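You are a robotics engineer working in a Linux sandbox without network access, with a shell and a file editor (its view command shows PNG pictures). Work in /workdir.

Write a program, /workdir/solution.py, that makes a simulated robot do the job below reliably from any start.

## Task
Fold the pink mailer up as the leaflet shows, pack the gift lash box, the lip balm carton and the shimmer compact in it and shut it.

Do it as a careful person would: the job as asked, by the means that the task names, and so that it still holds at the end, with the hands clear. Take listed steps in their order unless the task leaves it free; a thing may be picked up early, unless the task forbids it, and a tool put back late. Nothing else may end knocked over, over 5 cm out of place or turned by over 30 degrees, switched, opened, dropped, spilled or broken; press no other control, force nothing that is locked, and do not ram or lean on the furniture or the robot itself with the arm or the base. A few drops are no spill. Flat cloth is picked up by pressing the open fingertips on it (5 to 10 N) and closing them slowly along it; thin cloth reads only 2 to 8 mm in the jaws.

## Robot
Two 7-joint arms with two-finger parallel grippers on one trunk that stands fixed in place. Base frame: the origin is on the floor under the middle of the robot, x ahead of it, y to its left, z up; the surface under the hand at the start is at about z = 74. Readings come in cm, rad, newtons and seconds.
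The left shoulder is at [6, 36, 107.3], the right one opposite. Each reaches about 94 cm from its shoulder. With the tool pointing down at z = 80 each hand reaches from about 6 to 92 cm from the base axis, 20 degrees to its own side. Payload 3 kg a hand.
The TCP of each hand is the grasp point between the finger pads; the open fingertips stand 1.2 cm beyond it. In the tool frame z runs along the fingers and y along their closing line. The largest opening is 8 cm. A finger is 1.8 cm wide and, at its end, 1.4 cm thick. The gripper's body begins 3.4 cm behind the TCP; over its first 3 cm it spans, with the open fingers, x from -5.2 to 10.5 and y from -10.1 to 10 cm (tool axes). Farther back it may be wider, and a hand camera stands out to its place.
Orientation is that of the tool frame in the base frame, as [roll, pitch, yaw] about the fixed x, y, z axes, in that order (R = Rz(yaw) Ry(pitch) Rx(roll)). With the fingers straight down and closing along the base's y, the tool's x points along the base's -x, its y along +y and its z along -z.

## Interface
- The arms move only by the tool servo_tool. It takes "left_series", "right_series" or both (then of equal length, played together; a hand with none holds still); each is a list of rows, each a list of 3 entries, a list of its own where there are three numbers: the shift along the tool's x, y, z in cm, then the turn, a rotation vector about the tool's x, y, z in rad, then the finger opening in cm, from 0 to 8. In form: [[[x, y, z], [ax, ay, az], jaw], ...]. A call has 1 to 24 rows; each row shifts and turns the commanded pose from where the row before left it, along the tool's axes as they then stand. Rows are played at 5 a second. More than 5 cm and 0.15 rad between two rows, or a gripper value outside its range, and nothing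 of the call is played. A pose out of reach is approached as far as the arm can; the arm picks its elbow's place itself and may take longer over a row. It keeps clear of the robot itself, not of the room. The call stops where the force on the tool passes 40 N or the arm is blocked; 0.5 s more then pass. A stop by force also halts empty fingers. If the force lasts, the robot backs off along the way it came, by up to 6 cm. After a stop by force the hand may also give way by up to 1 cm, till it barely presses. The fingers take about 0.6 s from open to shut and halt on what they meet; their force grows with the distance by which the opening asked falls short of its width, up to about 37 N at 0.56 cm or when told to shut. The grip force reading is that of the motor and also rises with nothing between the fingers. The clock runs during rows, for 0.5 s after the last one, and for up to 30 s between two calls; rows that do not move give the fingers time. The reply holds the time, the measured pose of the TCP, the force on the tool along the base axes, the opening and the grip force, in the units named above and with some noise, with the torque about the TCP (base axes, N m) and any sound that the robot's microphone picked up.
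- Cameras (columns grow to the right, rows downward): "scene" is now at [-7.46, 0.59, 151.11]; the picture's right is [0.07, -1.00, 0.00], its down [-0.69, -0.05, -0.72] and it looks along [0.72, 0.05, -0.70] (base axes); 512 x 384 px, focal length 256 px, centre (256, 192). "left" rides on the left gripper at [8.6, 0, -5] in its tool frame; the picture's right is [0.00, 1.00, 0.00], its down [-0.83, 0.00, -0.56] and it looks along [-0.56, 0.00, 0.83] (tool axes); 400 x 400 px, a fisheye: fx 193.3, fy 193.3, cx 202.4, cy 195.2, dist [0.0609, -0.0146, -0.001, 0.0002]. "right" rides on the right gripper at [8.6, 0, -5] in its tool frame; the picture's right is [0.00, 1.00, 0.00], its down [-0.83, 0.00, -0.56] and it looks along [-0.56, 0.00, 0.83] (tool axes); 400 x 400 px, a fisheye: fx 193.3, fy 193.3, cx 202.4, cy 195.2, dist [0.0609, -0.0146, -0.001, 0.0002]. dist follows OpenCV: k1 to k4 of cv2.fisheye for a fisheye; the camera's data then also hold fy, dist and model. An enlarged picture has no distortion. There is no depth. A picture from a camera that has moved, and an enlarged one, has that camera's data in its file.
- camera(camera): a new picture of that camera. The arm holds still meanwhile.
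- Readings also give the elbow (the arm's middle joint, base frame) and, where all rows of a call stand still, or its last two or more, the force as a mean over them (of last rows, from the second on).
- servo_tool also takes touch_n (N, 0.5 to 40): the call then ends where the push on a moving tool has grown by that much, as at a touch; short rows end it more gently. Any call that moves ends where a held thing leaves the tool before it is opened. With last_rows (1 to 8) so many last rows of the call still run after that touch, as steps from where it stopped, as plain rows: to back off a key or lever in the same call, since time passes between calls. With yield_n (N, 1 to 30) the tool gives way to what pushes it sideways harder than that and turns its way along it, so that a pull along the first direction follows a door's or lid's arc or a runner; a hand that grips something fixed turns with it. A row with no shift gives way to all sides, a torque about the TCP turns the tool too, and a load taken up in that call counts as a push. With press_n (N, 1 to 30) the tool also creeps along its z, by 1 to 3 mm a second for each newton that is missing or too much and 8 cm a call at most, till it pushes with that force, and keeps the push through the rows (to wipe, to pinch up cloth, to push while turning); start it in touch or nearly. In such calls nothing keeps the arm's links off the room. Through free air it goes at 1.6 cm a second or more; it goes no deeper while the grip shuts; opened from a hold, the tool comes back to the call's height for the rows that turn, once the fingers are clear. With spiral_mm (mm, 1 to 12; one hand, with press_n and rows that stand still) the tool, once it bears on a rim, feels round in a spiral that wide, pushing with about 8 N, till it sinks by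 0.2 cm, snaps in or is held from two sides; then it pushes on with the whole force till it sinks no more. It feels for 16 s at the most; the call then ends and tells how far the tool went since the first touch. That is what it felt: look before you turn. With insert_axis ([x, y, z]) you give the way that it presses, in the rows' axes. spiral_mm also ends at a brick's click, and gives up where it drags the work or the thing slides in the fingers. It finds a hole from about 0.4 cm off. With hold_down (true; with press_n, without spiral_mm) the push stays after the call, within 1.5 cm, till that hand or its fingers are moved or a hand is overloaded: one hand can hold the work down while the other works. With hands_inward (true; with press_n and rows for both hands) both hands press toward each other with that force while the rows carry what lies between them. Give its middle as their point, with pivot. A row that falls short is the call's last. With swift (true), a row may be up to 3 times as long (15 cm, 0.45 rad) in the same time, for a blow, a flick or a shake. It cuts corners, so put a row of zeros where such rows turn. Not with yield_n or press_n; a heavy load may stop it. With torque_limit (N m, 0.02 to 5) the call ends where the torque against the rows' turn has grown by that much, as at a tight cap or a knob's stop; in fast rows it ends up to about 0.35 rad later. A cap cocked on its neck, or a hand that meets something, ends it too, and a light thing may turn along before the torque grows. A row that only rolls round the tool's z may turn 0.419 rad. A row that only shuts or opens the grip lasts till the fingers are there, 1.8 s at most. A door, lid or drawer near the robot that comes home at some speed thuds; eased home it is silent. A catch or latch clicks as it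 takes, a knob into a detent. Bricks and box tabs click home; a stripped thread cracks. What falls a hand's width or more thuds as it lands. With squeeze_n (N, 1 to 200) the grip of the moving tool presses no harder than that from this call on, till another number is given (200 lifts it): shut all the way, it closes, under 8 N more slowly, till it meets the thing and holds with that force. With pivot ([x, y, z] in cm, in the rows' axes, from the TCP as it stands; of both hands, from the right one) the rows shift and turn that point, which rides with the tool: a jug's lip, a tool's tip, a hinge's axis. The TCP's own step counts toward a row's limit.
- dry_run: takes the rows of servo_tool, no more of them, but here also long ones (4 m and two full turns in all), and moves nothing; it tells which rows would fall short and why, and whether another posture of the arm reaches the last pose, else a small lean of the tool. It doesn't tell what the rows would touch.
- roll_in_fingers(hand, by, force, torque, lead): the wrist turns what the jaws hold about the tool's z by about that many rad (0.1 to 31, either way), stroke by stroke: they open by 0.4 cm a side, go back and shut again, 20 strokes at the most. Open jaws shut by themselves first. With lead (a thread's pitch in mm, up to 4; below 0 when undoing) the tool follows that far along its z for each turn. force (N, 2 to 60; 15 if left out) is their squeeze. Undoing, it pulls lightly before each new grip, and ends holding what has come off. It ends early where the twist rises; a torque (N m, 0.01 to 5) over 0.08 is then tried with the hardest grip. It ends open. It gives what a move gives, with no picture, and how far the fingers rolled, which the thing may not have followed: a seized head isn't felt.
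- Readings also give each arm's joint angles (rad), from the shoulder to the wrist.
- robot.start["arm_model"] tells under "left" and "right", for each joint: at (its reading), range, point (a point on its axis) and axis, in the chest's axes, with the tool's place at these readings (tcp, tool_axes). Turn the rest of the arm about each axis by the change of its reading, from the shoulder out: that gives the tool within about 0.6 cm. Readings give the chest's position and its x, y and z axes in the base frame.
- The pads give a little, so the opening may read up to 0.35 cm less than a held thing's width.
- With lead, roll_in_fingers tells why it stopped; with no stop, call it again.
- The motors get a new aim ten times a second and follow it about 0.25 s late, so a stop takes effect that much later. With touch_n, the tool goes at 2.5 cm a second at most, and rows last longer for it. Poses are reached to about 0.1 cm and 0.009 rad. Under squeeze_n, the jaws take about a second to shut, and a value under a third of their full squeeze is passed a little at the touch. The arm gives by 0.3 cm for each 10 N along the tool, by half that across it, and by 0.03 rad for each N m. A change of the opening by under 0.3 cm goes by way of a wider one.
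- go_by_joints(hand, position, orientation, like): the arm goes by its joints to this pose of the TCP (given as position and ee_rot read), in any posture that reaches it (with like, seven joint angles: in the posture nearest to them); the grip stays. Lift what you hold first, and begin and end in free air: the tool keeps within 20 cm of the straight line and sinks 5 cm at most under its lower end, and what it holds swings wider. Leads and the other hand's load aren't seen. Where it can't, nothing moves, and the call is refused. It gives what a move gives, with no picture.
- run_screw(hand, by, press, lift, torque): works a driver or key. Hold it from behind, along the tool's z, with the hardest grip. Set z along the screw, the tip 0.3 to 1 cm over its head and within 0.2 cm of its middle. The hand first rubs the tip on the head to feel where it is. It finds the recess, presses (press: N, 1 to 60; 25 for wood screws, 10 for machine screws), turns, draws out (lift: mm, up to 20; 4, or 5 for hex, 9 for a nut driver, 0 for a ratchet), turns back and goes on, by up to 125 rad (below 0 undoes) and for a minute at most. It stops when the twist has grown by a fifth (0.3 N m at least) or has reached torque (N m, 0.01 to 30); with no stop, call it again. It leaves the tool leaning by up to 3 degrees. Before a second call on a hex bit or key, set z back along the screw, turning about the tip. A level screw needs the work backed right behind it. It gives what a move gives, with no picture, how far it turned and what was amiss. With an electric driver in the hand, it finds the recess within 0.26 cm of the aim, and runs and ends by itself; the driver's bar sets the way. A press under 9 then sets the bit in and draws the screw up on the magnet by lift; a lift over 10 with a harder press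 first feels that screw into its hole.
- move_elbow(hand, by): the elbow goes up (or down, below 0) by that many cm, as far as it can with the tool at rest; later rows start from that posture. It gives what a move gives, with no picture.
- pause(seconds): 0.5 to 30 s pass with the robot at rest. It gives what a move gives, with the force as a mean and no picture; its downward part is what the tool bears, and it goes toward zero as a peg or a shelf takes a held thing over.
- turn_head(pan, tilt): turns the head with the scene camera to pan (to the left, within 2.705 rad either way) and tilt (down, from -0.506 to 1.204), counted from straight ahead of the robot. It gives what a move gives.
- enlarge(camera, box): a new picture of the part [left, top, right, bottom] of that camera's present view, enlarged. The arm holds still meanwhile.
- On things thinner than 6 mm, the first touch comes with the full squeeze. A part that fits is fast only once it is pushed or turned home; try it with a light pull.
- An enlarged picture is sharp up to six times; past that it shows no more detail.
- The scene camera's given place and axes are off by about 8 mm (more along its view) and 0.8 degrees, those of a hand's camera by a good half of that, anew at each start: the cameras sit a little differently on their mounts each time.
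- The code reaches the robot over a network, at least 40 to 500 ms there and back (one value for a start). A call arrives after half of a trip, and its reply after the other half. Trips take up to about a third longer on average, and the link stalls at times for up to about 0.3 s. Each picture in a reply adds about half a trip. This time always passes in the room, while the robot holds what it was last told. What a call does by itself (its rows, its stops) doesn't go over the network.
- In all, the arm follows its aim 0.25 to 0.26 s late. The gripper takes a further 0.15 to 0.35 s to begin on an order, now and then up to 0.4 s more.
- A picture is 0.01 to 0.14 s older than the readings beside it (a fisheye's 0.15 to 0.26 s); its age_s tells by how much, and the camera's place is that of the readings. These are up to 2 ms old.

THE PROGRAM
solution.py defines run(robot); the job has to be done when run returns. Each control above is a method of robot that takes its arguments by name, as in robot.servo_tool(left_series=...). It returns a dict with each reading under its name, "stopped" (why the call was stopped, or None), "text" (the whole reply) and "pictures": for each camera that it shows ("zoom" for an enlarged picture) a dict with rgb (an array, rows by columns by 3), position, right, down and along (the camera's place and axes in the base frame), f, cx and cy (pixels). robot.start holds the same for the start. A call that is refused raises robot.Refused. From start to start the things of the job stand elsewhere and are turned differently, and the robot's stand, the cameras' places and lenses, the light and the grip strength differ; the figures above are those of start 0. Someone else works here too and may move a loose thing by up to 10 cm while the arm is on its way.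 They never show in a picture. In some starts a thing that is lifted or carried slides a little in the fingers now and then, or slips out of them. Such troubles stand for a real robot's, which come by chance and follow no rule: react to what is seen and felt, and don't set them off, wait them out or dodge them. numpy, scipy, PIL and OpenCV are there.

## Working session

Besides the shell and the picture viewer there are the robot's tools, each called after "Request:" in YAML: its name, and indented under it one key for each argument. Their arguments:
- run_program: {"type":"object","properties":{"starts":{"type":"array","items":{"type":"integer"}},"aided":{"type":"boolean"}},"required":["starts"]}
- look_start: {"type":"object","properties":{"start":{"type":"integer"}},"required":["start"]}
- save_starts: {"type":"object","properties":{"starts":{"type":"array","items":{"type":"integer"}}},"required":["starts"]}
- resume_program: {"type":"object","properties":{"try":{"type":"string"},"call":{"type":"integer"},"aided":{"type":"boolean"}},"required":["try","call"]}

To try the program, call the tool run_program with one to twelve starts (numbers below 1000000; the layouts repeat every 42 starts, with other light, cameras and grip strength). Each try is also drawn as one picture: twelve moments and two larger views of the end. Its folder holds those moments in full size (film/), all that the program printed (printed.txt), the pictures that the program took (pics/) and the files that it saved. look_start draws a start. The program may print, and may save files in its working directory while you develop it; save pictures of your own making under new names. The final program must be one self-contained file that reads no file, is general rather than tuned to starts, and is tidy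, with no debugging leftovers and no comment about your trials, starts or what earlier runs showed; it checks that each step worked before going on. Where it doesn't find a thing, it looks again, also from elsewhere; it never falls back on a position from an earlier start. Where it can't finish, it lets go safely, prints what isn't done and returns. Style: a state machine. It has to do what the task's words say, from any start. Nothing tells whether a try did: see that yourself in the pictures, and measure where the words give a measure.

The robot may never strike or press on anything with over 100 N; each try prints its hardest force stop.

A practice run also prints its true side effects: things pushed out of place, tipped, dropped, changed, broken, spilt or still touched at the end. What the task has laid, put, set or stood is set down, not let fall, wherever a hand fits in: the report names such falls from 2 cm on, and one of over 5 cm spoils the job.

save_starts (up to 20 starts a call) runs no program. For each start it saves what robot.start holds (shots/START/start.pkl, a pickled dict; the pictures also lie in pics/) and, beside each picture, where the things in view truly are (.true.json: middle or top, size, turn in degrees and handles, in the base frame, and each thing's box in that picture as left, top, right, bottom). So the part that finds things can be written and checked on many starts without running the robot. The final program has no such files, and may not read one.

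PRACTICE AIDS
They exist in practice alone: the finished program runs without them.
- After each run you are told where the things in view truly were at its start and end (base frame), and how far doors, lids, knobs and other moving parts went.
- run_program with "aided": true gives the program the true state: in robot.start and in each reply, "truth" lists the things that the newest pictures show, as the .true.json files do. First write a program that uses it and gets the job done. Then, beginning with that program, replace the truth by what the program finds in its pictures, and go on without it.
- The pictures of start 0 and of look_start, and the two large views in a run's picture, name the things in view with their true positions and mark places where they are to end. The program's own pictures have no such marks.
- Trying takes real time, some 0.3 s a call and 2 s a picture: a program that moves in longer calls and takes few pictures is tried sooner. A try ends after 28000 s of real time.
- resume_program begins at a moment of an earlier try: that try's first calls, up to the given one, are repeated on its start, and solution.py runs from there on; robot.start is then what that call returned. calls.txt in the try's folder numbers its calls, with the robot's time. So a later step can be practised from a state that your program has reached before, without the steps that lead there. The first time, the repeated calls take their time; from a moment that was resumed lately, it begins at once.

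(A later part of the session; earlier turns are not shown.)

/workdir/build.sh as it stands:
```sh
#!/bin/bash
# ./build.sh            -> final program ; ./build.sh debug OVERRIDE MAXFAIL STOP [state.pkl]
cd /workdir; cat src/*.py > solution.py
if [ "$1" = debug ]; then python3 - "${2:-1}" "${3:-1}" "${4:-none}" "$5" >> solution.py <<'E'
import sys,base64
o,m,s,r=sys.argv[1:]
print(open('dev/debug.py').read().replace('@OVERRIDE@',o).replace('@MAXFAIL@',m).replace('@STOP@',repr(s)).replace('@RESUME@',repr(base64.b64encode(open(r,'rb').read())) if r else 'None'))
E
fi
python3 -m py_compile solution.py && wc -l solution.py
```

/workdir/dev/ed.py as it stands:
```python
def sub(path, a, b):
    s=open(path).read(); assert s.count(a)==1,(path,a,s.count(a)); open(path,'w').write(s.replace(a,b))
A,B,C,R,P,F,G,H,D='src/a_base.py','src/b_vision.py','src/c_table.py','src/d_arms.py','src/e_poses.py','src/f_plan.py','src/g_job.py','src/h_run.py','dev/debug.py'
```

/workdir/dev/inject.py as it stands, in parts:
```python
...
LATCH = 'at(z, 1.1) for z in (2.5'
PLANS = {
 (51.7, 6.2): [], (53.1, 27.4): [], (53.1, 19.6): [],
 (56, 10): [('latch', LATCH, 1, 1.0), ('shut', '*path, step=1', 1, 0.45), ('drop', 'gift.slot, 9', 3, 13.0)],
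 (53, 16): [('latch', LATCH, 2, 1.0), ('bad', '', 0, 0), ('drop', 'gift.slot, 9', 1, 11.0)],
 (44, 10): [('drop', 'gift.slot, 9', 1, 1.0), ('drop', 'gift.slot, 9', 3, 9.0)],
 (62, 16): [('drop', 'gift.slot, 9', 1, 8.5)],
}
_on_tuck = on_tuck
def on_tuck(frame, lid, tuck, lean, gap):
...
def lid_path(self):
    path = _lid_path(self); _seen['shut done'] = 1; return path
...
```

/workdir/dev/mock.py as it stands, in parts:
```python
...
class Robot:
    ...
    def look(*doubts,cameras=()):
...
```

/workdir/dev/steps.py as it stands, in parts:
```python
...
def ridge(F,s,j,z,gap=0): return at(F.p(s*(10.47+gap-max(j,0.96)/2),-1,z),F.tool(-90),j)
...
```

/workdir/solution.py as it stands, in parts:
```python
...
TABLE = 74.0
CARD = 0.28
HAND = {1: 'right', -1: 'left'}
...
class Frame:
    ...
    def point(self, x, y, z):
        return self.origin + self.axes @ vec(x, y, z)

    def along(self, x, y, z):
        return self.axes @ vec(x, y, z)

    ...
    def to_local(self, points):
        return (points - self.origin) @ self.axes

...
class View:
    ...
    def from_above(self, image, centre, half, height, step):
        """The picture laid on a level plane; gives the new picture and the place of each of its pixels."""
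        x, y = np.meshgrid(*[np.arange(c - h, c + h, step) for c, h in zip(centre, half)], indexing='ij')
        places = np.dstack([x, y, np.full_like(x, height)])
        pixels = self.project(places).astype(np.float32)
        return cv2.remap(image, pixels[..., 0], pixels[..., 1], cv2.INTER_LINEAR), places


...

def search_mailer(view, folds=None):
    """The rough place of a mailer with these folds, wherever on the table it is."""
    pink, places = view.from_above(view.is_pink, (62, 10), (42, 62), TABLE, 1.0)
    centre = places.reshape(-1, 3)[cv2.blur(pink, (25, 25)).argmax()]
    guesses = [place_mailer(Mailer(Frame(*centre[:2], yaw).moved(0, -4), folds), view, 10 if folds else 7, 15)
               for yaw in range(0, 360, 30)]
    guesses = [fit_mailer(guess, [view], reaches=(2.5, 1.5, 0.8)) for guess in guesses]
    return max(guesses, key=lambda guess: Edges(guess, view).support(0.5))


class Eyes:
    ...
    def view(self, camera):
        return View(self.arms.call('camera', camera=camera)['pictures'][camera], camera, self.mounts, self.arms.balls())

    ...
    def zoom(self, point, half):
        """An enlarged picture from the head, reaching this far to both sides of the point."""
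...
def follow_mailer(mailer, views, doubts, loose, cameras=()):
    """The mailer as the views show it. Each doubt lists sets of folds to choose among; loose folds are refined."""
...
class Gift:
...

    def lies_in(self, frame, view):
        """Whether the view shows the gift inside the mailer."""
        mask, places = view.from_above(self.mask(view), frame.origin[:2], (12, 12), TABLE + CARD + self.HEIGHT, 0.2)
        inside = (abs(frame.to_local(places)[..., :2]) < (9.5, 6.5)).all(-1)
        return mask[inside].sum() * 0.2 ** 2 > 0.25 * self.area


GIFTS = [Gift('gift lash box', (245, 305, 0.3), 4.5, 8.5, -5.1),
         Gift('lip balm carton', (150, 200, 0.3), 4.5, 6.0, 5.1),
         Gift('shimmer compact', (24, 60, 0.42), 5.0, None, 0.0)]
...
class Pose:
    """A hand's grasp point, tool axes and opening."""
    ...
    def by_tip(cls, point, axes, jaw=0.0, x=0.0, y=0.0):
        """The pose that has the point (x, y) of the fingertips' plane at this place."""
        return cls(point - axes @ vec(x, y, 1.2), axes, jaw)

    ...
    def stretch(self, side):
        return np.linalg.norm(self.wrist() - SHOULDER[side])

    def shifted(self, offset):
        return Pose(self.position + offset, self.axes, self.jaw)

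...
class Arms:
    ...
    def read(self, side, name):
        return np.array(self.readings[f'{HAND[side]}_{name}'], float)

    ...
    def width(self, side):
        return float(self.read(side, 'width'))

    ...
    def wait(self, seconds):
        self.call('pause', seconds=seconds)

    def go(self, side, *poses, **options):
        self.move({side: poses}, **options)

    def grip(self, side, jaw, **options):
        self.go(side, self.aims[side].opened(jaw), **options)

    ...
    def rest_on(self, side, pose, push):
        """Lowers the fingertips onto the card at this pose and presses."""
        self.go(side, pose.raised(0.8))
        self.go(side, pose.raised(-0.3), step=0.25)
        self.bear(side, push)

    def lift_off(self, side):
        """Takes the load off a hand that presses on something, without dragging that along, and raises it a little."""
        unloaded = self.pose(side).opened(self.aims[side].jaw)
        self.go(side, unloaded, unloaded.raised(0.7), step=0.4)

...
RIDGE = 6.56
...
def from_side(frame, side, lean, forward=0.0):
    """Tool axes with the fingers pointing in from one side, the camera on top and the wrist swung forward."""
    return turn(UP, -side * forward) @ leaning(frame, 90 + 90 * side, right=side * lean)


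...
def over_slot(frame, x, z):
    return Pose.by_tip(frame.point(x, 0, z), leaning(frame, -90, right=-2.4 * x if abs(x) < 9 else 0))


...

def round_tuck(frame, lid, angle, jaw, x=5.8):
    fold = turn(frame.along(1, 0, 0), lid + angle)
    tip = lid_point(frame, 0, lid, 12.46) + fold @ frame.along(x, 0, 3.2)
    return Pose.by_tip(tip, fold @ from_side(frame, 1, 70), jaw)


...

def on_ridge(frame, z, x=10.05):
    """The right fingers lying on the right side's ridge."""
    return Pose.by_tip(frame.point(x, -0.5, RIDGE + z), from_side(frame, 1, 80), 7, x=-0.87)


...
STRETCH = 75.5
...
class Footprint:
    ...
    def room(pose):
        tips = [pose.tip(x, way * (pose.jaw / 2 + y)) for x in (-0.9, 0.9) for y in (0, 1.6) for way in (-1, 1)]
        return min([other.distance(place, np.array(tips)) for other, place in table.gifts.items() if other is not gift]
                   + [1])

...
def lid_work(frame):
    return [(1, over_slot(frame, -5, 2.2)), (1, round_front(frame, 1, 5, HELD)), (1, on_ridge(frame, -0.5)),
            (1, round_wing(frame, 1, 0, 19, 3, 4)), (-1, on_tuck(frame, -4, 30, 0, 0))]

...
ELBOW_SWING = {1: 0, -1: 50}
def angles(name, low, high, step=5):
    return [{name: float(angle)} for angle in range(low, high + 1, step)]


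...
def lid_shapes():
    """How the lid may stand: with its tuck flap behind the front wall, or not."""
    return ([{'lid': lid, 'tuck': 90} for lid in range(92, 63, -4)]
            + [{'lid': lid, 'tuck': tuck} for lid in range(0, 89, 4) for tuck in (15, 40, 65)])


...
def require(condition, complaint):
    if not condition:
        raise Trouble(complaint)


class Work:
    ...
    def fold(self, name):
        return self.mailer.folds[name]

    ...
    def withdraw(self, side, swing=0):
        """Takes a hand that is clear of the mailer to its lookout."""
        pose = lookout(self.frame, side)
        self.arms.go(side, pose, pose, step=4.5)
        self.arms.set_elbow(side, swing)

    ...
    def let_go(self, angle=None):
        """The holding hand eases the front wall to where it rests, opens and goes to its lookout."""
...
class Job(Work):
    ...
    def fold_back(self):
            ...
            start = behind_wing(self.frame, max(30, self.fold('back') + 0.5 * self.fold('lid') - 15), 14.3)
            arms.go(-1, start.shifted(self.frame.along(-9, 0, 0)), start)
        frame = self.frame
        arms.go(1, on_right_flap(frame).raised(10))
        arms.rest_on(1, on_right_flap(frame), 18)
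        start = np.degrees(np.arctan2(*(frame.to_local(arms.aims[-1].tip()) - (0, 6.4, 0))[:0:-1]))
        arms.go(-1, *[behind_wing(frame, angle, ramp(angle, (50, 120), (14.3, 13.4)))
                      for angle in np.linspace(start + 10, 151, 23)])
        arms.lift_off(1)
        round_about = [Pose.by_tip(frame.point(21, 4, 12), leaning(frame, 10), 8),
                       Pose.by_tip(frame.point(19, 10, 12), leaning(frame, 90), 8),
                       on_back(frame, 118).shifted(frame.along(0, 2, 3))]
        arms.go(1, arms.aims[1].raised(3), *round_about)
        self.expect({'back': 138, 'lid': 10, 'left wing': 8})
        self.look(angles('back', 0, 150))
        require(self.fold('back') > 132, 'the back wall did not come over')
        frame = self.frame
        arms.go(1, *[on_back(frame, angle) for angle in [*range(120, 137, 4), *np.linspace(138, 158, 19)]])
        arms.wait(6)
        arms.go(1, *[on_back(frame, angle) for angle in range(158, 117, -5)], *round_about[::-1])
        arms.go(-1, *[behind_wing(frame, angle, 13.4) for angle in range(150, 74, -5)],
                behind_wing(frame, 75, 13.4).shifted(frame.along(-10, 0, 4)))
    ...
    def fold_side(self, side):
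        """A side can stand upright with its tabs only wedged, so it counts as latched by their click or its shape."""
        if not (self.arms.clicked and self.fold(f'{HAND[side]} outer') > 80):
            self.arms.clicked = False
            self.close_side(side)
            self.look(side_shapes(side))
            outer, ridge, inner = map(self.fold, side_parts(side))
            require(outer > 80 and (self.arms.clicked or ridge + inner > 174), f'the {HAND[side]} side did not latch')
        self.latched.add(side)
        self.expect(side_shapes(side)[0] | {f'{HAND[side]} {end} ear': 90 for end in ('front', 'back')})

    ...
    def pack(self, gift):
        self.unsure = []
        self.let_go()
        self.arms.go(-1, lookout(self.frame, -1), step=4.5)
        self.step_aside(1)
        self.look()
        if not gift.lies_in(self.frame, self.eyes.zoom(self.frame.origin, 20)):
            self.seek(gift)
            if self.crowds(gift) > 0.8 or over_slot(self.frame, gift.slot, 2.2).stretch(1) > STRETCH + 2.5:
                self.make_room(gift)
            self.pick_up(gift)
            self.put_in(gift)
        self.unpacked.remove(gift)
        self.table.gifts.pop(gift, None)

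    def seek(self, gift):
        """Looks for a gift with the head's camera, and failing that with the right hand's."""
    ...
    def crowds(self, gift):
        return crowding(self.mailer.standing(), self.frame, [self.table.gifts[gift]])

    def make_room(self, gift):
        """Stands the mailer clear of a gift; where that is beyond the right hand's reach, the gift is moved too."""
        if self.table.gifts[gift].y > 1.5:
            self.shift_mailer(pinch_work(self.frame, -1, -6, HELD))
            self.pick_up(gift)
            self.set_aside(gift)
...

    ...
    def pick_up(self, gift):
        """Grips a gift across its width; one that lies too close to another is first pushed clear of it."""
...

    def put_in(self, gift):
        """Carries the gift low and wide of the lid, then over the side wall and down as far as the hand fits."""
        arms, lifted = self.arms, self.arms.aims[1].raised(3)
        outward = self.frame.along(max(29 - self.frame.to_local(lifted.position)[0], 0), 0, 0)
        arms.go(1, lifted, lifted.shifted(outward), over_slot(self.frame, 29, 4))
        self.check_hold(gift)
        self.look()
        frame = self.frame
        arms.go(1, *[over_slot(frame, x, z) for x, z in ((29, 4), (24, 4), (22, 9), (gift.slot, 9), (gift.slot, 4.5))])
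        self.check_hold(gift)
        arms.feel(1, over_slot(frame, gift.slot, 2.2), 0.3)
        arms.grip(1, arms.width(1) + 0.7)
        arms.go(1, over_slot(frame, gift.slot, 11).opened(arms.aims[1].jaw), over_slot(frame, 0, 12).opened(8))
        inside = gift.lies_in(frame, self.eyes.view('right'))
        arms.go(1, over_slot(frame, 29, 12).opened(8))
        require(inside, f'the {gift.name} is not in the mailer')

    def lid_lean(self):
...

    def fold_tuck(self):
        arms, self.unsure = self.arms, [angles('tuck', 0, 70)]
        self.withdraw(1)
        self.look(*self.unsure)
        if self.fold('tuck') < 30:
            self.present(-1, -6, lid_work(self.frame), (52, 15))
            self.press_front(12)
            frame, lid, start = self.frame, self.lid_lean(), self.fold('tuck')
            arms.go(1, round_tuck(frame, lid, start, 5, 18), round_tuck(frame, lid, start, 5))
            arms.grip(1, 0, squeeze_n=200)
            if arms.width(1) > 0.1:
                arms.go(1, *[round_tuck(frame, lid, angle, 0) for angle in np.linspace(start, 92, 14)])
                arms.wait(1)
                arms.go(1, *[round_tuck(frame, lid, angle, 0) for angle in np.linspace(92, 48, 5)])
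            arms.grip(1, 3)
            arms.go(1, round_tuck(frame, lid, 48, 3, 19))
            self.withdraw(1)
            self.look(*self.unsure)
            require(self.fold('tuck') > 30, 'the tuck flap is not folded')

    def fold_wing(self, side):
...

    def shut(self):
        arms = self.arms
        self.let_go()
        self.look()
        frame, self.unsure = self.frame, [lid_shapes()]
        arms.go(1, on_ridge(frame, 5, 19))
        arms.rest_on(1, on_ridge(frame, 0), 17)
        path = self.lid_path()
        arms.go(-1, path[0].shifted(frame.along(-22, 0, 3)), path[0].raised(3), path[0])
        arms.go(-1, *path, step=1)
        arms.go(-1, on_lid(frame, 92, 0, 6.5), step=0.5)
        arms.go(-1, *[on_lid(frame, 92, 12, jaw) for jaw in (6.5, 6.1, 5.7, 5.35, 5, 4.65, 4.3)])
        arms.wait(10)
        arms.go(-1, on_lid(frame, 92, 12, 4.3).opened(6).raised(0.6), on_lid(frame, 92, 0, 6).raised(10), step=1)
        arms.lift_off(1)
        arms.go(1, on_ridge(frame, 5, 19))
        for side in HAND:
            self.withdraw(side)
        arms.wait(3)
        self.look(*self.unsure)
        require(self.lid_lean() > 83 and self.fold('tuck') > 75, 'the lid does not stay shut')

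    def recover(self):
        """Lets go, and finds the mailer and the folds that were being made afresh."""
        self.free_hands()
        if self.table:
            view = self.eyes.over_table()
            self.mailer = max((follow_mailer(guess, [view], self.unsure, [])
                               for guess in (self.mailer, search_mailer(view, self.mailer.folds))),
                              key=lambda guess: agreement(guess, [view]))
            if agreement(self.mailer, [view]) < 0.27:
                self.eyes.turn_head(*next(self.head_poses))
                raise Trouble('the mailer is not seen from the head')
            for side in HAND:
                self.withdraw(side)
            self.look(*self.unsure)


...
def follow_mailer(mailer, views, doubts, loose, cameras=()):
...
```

```bash
cd /workdir; cat > /tmp/e.py <<'EOF'
exec(open('dev/ed.py').read())
# yaw-limited search
sub(B,'''def search_mailer(view, folds=None):
    """The rough place of a mailer with these folds, wherever on the table it is."""''','''def search_mailer(view, folds=None, yaws=range(0, 360, 30)):
    """The rough place of a mailer with these folds and about one of these yaws, wherever on the table it is."""''')
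sub(B,"               for yaw in range(0, 360, 30)]","               for yaw in yaws]")
sub(G,'''            self.mailer = max((follow_mailer(guess, [view], self.unsure, [])
                               for guess in (self.mailer, search_mailer(view, self.mailer.folds))),
''','''            moved = search_mailer(view, self.mailer.folds, self.frame.yaw + np.arange(-60, 61, 30))
            self.mailer = max((follow_mailer(guess, [view], self.unsure, []) for guess in (self.mailer, moved)),
''')
# side
sub(G,"self.arms.clicked and self.fold(f'{HAND[side]} outer') > 80","self.arms.clicked and self.fold(f'{HAND[side]} outer') > 70")
sub(G,"require(outer > 80 and (self.arms.clicked","require(outer > 70 and (self.arms.clicked")
# slots
sub(C,'''    def lies_in(self, frame, view):
        """Whether the view shows the gift inside the mailer."""
        mask, places = view.from_above(self.mask(view), frame.origin[:2], (12, 12), TABLE + CARD + self.HEIGHT, 0.2)
        inside = (abs(frame.to_local(places)[..., :2]) < (9.5, 6.5)).all(-1)
        return mask[inside].sum() * 0.2 ** 2 > 0.25 * self.area
''','''    def area_in(self, frame, view, x=0.0, half=9.5):
        """How much of the gift the view shows inside the mailer, within this distance of x."""
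        mask, places = view.from_above(self.mask(view), frame.origin[:2], (12, 12), TABLE + CARD + self.HEIGHT, 0.2)
        inside = (abs(frame.to_local(places)[..., :2] - (x, 0)) < (half, 6.5)).all(-1)
        return mask[inside].sum() * 0.2 ** 2

    def lies_in(self, frame, view):
        return self.area_in(frame, view) > 0.25 * self.area

    def free_slot(self, frame, view):
        """The gift's own slot, unless the view shows that another one has clearly more room."""
        return min((gift.slot for gift in GIFTS), key=lambda slot: 3 * (slot != self.slot) + sum(
            gift.area_in(frame, view, slot, self.width / 2) for gift in GIFTS if gift is not self))
''')
sub(G,'''        if not gift.lies_in(self.frame, self.eyes.zoom(self.frame.origin, 20)):
            self.seek(gift)
            if self.crowds(gift) > 0.8 or over_slot(self.frame, gift.slot, 2.2).stretch(1) > STRETCH + 2.5:
                self.make_room(gift)
            self.pick_up(gift)
            self.put_in(gift)
''','''        view = self.eyes.zoom(self.frame.origin, 20)
        if not gift.lies_in(self.frame, view):
            slot = gift.free_slot(self.frame, view)
            self.seek(gift)
            if self.crowds(gift) > 0.8 or over_slot(self.frame, slot, 2.2).stretch(1) > STRETCH + 2.5:
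                self.make_room(gift)
            self.pick_up(gift)
            self.put_in(gift, slot)
''')
sub(G,"def put_in(self, gift):","def put_in(self, gift, slot):")
sub(G,"(gift.slot, 9), (gift.slot, 4.5)","(slot, 9), (slot, 4.5)")
sub(G,"over_slot(frame, gift.slot, 2.2), 0.3","over_slot(frame, slot, 2.2), 0.3")
sub(G,"over_slot(frame, gift.slot, 11)","over_slot(frame, slot, 11)")
# reopen
sub(P,'''def on_ridge(frame, z, x=10.05):
    """The right fingers lying on the right side's ridge."""
    return Pose.by_tip(frame.point(x, -0.5, RIDGE + z), from_side(frame, 1, 80), 7, x=-0.87)''','''def on_ridge(frame, side, z, x=10.05):
    """Level fingers lying on a side's ridge."""
    return Pose.by_tip(frame.point(side * x, -0.5, RIDGE + z), from_side(frame, side, 80), 7, x=-0.87)''')
sub(F,"on_ridge(frame, -0.5)","on_ridge(frame, 1, -0.5)")
sub(G,'''            frame, lid, start = self.frame, self.lid_lean(), self.fold('tuck')
            arms.go(1, round_tuck(frame, lid, start, 5, 18), round_tuck(frame, lid, start, 5))
            arms.grip(1, 0, squeeze_n=200)
            if arms.width(1) > 0.1:
                arms.go(1, *[round_tuck(frame, lid, angle, 0) for angle in np.linspace(start, 92, 14)])
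                arms.wait(1)
                arms.go(1, *[round_tuck(frame, lid, angle, 0) for angle in np.linspace(92, 48, 5)])
            arms.grip(1, 3)
            arms.go(1, round_tuck(frame, lid, 48, 3, 19))
            self.withdraw(1)
            self.look(*self.unsure)
            require(self.fold('tuck') > 30, 'the tuck flap is not folded')
''','''            self.swing_tuck(5.8, (self.lid_lean(), 92), (self.lid_lean(), 48), 1)
            self.look(*self.unsure)
            require(self.fold('tuck') > 30, 'the tuck flap is not folded')

    def swing_tuck(self, x, far, rest, seconds):
        """The right hand pinches the tuck flap, holds lid and flap at the far angles and lets go where they rest."""
        arms, frame, start = self.arms, self.frame, (self.lid_lean(), self.fold('tuck'))
        arms.go(1, round_tuck(frame, *start, 5, 18), round_tuck(frame, *start, 5, x))
        arms.grip(1, 0, squeeze_n=200)
        if arms.width(1) > 0.1:
            arms.go(1, *[round_tuck(frame, *stage, 0, x) for stage in np.linspace(start, far, 14)])
            arms.wait(seconds)
            arms.go(1, *[round_tuck(frame, *stage, 0, x) for stage in np.linspace(far, rest, 5)])
        arms.grip(1, 3)
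        arms.go(1, arms.aims[1].shifted(frame.along(19 - x, 0, 0)))
        self.withdraw(1)
''')
sub(G,"""        arms, self.unsure = self.arms, [angles('tuck', 0, 70)]
""","""        self.unsure = [angles('tuck', 0, 70)]
""")
sub(P,"def round_tuck(frame, lid, angle, jaw, x=5.8):","def round_tuck(frame, lid, angle, jaw, x):")
sub(G,'''    def shut(self):
        arms = self.arms
        self.let_go()
        self.look()
        frame, self.unsure = self.frame, [lid_shapes()]
        arms.go(1, on_ridge(frame, 5, 19))
        arms.rest_on(1, on_ridge(frame, 0), 17)
        path = self.lid_path()
''','''    def hold_ridge(self, side):
        self.arms.go(side, on_ridge(self.frame, side, 5, 19))
        self.arms.rest_on(side, on_ridge(self.frame, side, 0), 17)

    def leave_ridge(self, side):
        self.arms.lift_off(side)
        self.arms.go(side, on_ridge(self.frame, side, 5, 19))
        self.withdraw(side)

    def reopen(self):
        """Draws a half-shut lid back up by its tuck flap, which has stayed outside the front wall."""
        self.withdraw(-1, ELBOW_SWING[-1])
        self.hold_ridge(-1)
        self.swing_tuck(6.6, (-36, 88), (0, 50), 5)
        self.leave_ridge(-1)
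        self.look(*self.unsure)
        require(self.lid_lean() < 30, 'the lid did not come back up')

    def shut(self):
        arms, self.unsure = self.arms, [lid_shapes()]
        self.let_go()
        self.look()
        if 30 < self.lid_lean() < 64 and self.fold('tuck') < 60:
            self.reopen()
        self.hold_ridge(1)
        frame, path = self.frame, self.lid_path()
''')
sub(G,'''        arms.lift_off(1)
        arms.go(1, on_ridge(frame, 5, 19))
        for side in HAND:
            self.withdraw(side)
        arms.wait(3)
''','''        self.leave_ridge(1)
        self.withdraw(-1)
        arms.wait(3)
''')
s=open('dev/inject.py').read().replace("gift.slot, 9","(slot, 9")
a=s.index('PLANS = {'); b=s.index('_on_tuck = on_tuck')
s=s[:a]+'''PLANS = {
 (56, 10): [('bad', '', 0, 0), ('drop', '(slot, 9', 1, 8.5)],
 (53, 16): [('bad', '', 0, 0)],
 (54.3, 11.5): [('bad', '', 0, 0), ('drop', '(slot, 9', 2, 13.5)],
}
'''+s[b:]
open('dev/inject.py','w').write(s)
EOF
python3 /tmp/e.py; ./build.sh; awk 'length>120' solution.py; cat dev/mock.py | head -70; timeout 500 python3 dev/mock.py 1 2>&1 | tail -5
```

```text
1900 solution.py
"""offline smoke test: kinematics only, vision stubbed"""
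import os,sys,glob,json,collections,pickle
K={}; exec(open('dev/lib.py').read(),K); exec('Z=V(0,0,1)\n'+open('dev/kin.py').read(),K); ARM=K['ARM']
for f in sorted(glob.glob('src/*.py')): exec(compile(open(f).read(),f,'exec'))
np.set_printoptions(precision=1,suppress=True,linewidth=200)
def caps(h,q):
    p,R,_,P=ARM[h].fk(q); z=R[:,2]
    J=ARM[h].fk(q)[2]; a6=J[3:,5]*(1 if h=='right' else -1); f=J[3:,4]*(1 if h=='right' else -1); W=P[4]
    L=[(P[3],W-20*f,6),(W-20*f+3*a6,W-8*f+9.5*a6,3.8),(W+8.3*a6,W-1*a6,4.8),(W,P[6]-z*10.7,4.8)]
    return np.vstack([np.c_[np.linspace(a,b,5),np.full(5,r)] for a,b,r in L]+[np.delete(Pose(p,R,4).balls(),[6,7,10],0),[[*(p-20.7*z),4.6],[*(p-28*z),4.2]]])
class Robot:
    class Refused(Exception): pass
    def __init__(s,st):
        s.q={h:np.array(st[h+'_joint angles']) for h in ARM}; s.cmd={h:ARM[h].fk(s.q[h])[:2] for h in ARM}; s.w={h:8 for h in ARM}; s.t=0; s.F={h:np.zeros(3) for h in ARM}; s.rep=collections.OrderedDict(); s.start=s.r(); s.n=0
    def r(s):
        d={'stopped':None,'text':'','time_s':s.t}
        for h in ARM:
            p,R=s.cmd[h]; d.update({h+'_position':p,h+'_ee_rot':Rotation.from_matrix(R).as_euler('xyz'),h+'_width':s.w[h],h+'_finger_force':0,h+'_contact_force':s.F[h],h+'_joint angles':s.q[h],h+'_elbow':ARM[h].fk(s.q[h])[3][3]})
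        return d
    def servo_tool(s,**k):
        f=sys._getframe(1)
        while f.f_code.co_name in ('go','grip','move','play','call','rest_on','bear'): f=f.f_back
        where=f'{f.f_code.co_name}:{f.f_lineno}'; hs=[h for h in ARM if h+'_series' in k]; s.n+=1
        assert len({len(k[h+'_series']) for h in hs})==1
        for i in range(len(k[hs[0]+'_series'])):
            assert i<24
            for h in hs:
                d,a,j=k[h+'_series'][i]; assert np.linalg.norm(d)<=5 and np.linalg.norm(a)<=.15 and 0<=j<=8,(where,d,a,j)
                p,R=s.cmd[h]; s.cmd[h]=(p+R@d,R@Rotation.from_rotvec(a).as_matrix()); s.w[h]=j if j>0 else (s.job.gw if k.get('squeeze_n')==20 or s.w[h]==s.job.gw else .27)
                s.q[h],e=ARM[h].ik(s.q[h],*s.cmd[h],it=5); q=s.q[h]; l=ARM[h].lim
                m=min((q-l[:,0]).min(),(l[:,1]-q).min())
                if e>.5: s.note(where+h[0]+' err',e,q)
                elif m<.03: s.note(where+h[0]+' lim',-m,q)
            A,B=caps('left',s.q['left']),caps('right',s.q['right']); G=(np.linalg.norm(A[:,None,:3]-B[None,:,:3],axis=2)-A[:,None,3]-B[None,:,3]); g=G[20:,20:].min(); G[20:,20:]=99
            if g<-.5: s.note(where+' handgap',-g,'')
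            if G.min()<4: s.note(where+' gap',4-G.min(),f"gap {G.min():.1f} {np.array(np.unravel_index(G.argmin(),G.shape))//5} L{s.q['left']} R{s.q['right']}")
            if re.match('withdraw|step_aside|pick_up|put_in|free_hands|seek|pack',where) and not s.job.mailer is None:
                if getattr(s,'mm',None) is not s.job.mailer:
                    s.mm=s.job.mailer; s.pts=np.vstack([np.linspace(a,b,12) for o in s.mm.outlines() for a,b in itertools.combinations(o,2)])
                for h in hs:
                    B=np.vstack([caps(h,s.q[h])[:20],Pose(*s.cmd[h],s.w[h]).balls()]); G=np.linalg.norm(B[:,None,:3]-s.pts,axis=2).min(1)-B[:,3]
                    if G.min()<1: s.note(where+h[0]+' MAILER',3-G.min(),f'gap {G.min():.1f} ball {G.argmin()} at {s.mm.frame.to_local(s.cmd[h][0])}')
            s.t+=.2
        if os.environ.get('Q') and re.match(os.environ['Q'],where): print(where,*[(h[0],s.q[h]) for h in hs])
        s.t+=.8; return s.r()
    def note(s,k,v,q):
        if k not in s.rep or v>s.rep[k][0]: s.rep[k]=(round(v,1),q)
    def pause(s,seconds): s.t+=seconds; return s.r()
    def go_by_joints(s,hand,position,orientation,like):
        s.q[hand],e=ARM[hand].ik(like,np.array(position),Rotation.from_euler('xyz',orientation).as_matrix(),it=30); s.t+=3; s.gj=getattr(s,'gj',0)+1; return s.r()
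def layout(n):
    T={}
    for c in ['scene','left','right']:
        for t in json.load(open(f'shots/{n}/pics/000_{c}.true.json'))['things']: T[t['name']]=t
    return T
def box(t,sx,sy): return Frame(*t['centre'][:2],t['yaw']).to_base(np.array([(x,y,0) for x in np.arange(-sx/2,sx/2+.1,1) for y in np.arange(-sy/2,sy/2+.1,1)]))
def trial(n):
    syn=n if ',' in n else None; n=2 if syn else int(n); T=layout(n)
    if syn:
        x,y,a=map(float,syn.split(',')); T['pink mailer'].update(centre=[x,y,74],yaw=a)
        for g in GIFTS: T[g.name]['centre'][1]-=20
    0; R=Robot(pickle.load(open(f'shots/{n}/start.pkl','rb'))); j=Job(R); R.job=j; j.gw=-1; m=T['pink mailer']
    j.mailer=Mailer(Frame(*m['centre'][:2],m['yaw'])); t=Table.__new__(Table); j.table=t; t.edge=min(40,np.vstack(j.mailer.outlines())[:,0].min()-1)
    t.gifts={g:Frame(*T[g.name]['centre'][:2],T[g.name]['yaw']) for g in GIFTS}; t.low=box(T['lip balm carton'],27,15); t.tall=box(dict(centre=[max(80,np.vstack(j.mailer.outlines())[:,0].max()+2)+3,20],yaw=0),6,42)
    t.find_gifts=lambda v,g: g; j.eyes.zoom=lambda *a:None; j.eyes.view=lambda c:c
    Gift.find=lambda s,*a: t.gifts[s]; Gift.lies_in=lambda s,f,v: v=='right'
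    j.arms.bear=lambda *a:None; j.arms.force=lambda side: j.frame.along(0,-8,20)
    after={}
    def look(*doubts,cameras=()):
        R.t+=3; w=sys._getframe(1).f_code.co_name
    ~~~~~~~~~~~~^^^^^^^^^^^^^^^^^^^^^^^^^^^^^^^^^^^
  File "src/c_table.py", line 60, in area_in
    mask, places = view.from_above(self.mask(view), frame.origin[:2], (12, 12), TABLE + CARD + self.HEIGHT, 0.2)
                   ^^^^^^^^^^^^^^^
AttributeError: 'NoneType' object has no attribute 'from_above'
```

```bash
cd /workdir && cat build.sh && cat dev/inject.py && wc -l src/*.py solution.py
```

```text
#!/bin/bash
# ./build.sh            -> final program ; ./build.sh debug OVERRIDE MAXFAIL STOP [state.pkl]
cd /workdir; cat src/*.py > solution.py
if [ "$1" = debug ]; then python3 - "${2:-1}" "${3:-1}" "${4:-none}" "$5" >> solution.py <<'E'
import sys,base64
o,m,s,r=sys.argv[1:]
print(open('dev/debug.py').read().replace('@OVERRIDE@',o).replace('@MAXFAIL@',m).replace('@STOP@',repr(s)).replace('@RESUME@',repr(base64.b64encode(open(r,'rb').read())) if r else 'None'))
E
fi
python3 -m py_compile solution.py && wc -l solution.py

# ======== fault injection (never in the final program)
import linecache, sys as _sys
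RI = 'self.arms.go(side, *path'
LATCH = 'at(z, 1.1) for z in (2.5'
PLANS = {
 (56, 10): [('bad', '', 0, 0), ('drop', '(slot, 9', 1, 8.5)],
 (53, 16): [('bad', '', 0, 0)],
 (54.3, 11.5): [('bad', '', 0, 0), ('drop', '(slot, 9', 2, 13.5)],
}
_on_tuck = on_tuck
def on_tuck(frame, lid, tuck, lean, gap):
    bad = ('bad', '', 0, 0) in _seen.get('plan', ()) and not _seen.get('shut done')
    return _on_tuck(frame, lid, min(tuck, 55) if bad and _sys._getframe(1).f_code.co_name != 'lid_work' else tuck, lean, gap)
_lid_path = Job.lid_path
def lid_path(self):
    path = _lid_path(self); _seen['shut done'] = 1; return path
Job.lid_path = lid_path
_seen = {}
_move2 = Arms.move
def move2(self, paths, step=3.0, **o):
    f = _sys._getframe(1)
    while f.f_code.co_name in ('go', 'grip', 'move', 'feel'): f = f.f_back
    if D.job and D.job.mailer and 'plan' not in _seen:
        _seen['plan'] = PLANS[min(PLANS, key=lambda p: np.hypot(p[0] - D.job.frame.x, p[1] - D.job.frame.y))]
    for entry in _seen.get('plan', ()):
        if entry[0] == 'drop' and f.f_code.co_name == 'put_in' and entry[1] in linecache.getline(f.f_code.co_filename, f.f_lineno):
            _seen[entry] = _seen.get(entry, 0) + 1
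            if _seen[entry] == entry[2]:
                p = over_slot(D.job.frame, entry[3], 9); print('INJECTED', entry); _seen['busy'] = 1
                _move2(self, {1: [*paths[1][:3], p, p.opened(6.5), p.opened(6.5), p.opened(6.5), p.opened(6.5)]}, step)
                _move2(self, {1: [p] * 6 + list(paths[1][3:])}, step); return
        if f.f_code.co_name == entry[0] and entry[1] in linecache.getline(f.f_code.co_filename, f.f_lineno):
            _seen[entry] = _seen.get(entry, 0) + 1
            if _seen[entry] == entry[2]:
                _move2(self, {s: p[:max(1, round(len(p) * entry[3]))] for s, p in paths.items()}, step, **o)
                raise Trouble(f'INJECTED {entry}')
    _move2(self, paths, step, **o)
Arms.move = move2
   206 src/a_base.py
   291 src/b_vision.py
   112 src/c_table.py
   199 src/d_arms.py
   199 src/e_poses.py
   146 src/f_plan.py
   684 src/g_job.py
    63 src/h_run.py
  1900 solution.py
  3800 total
```

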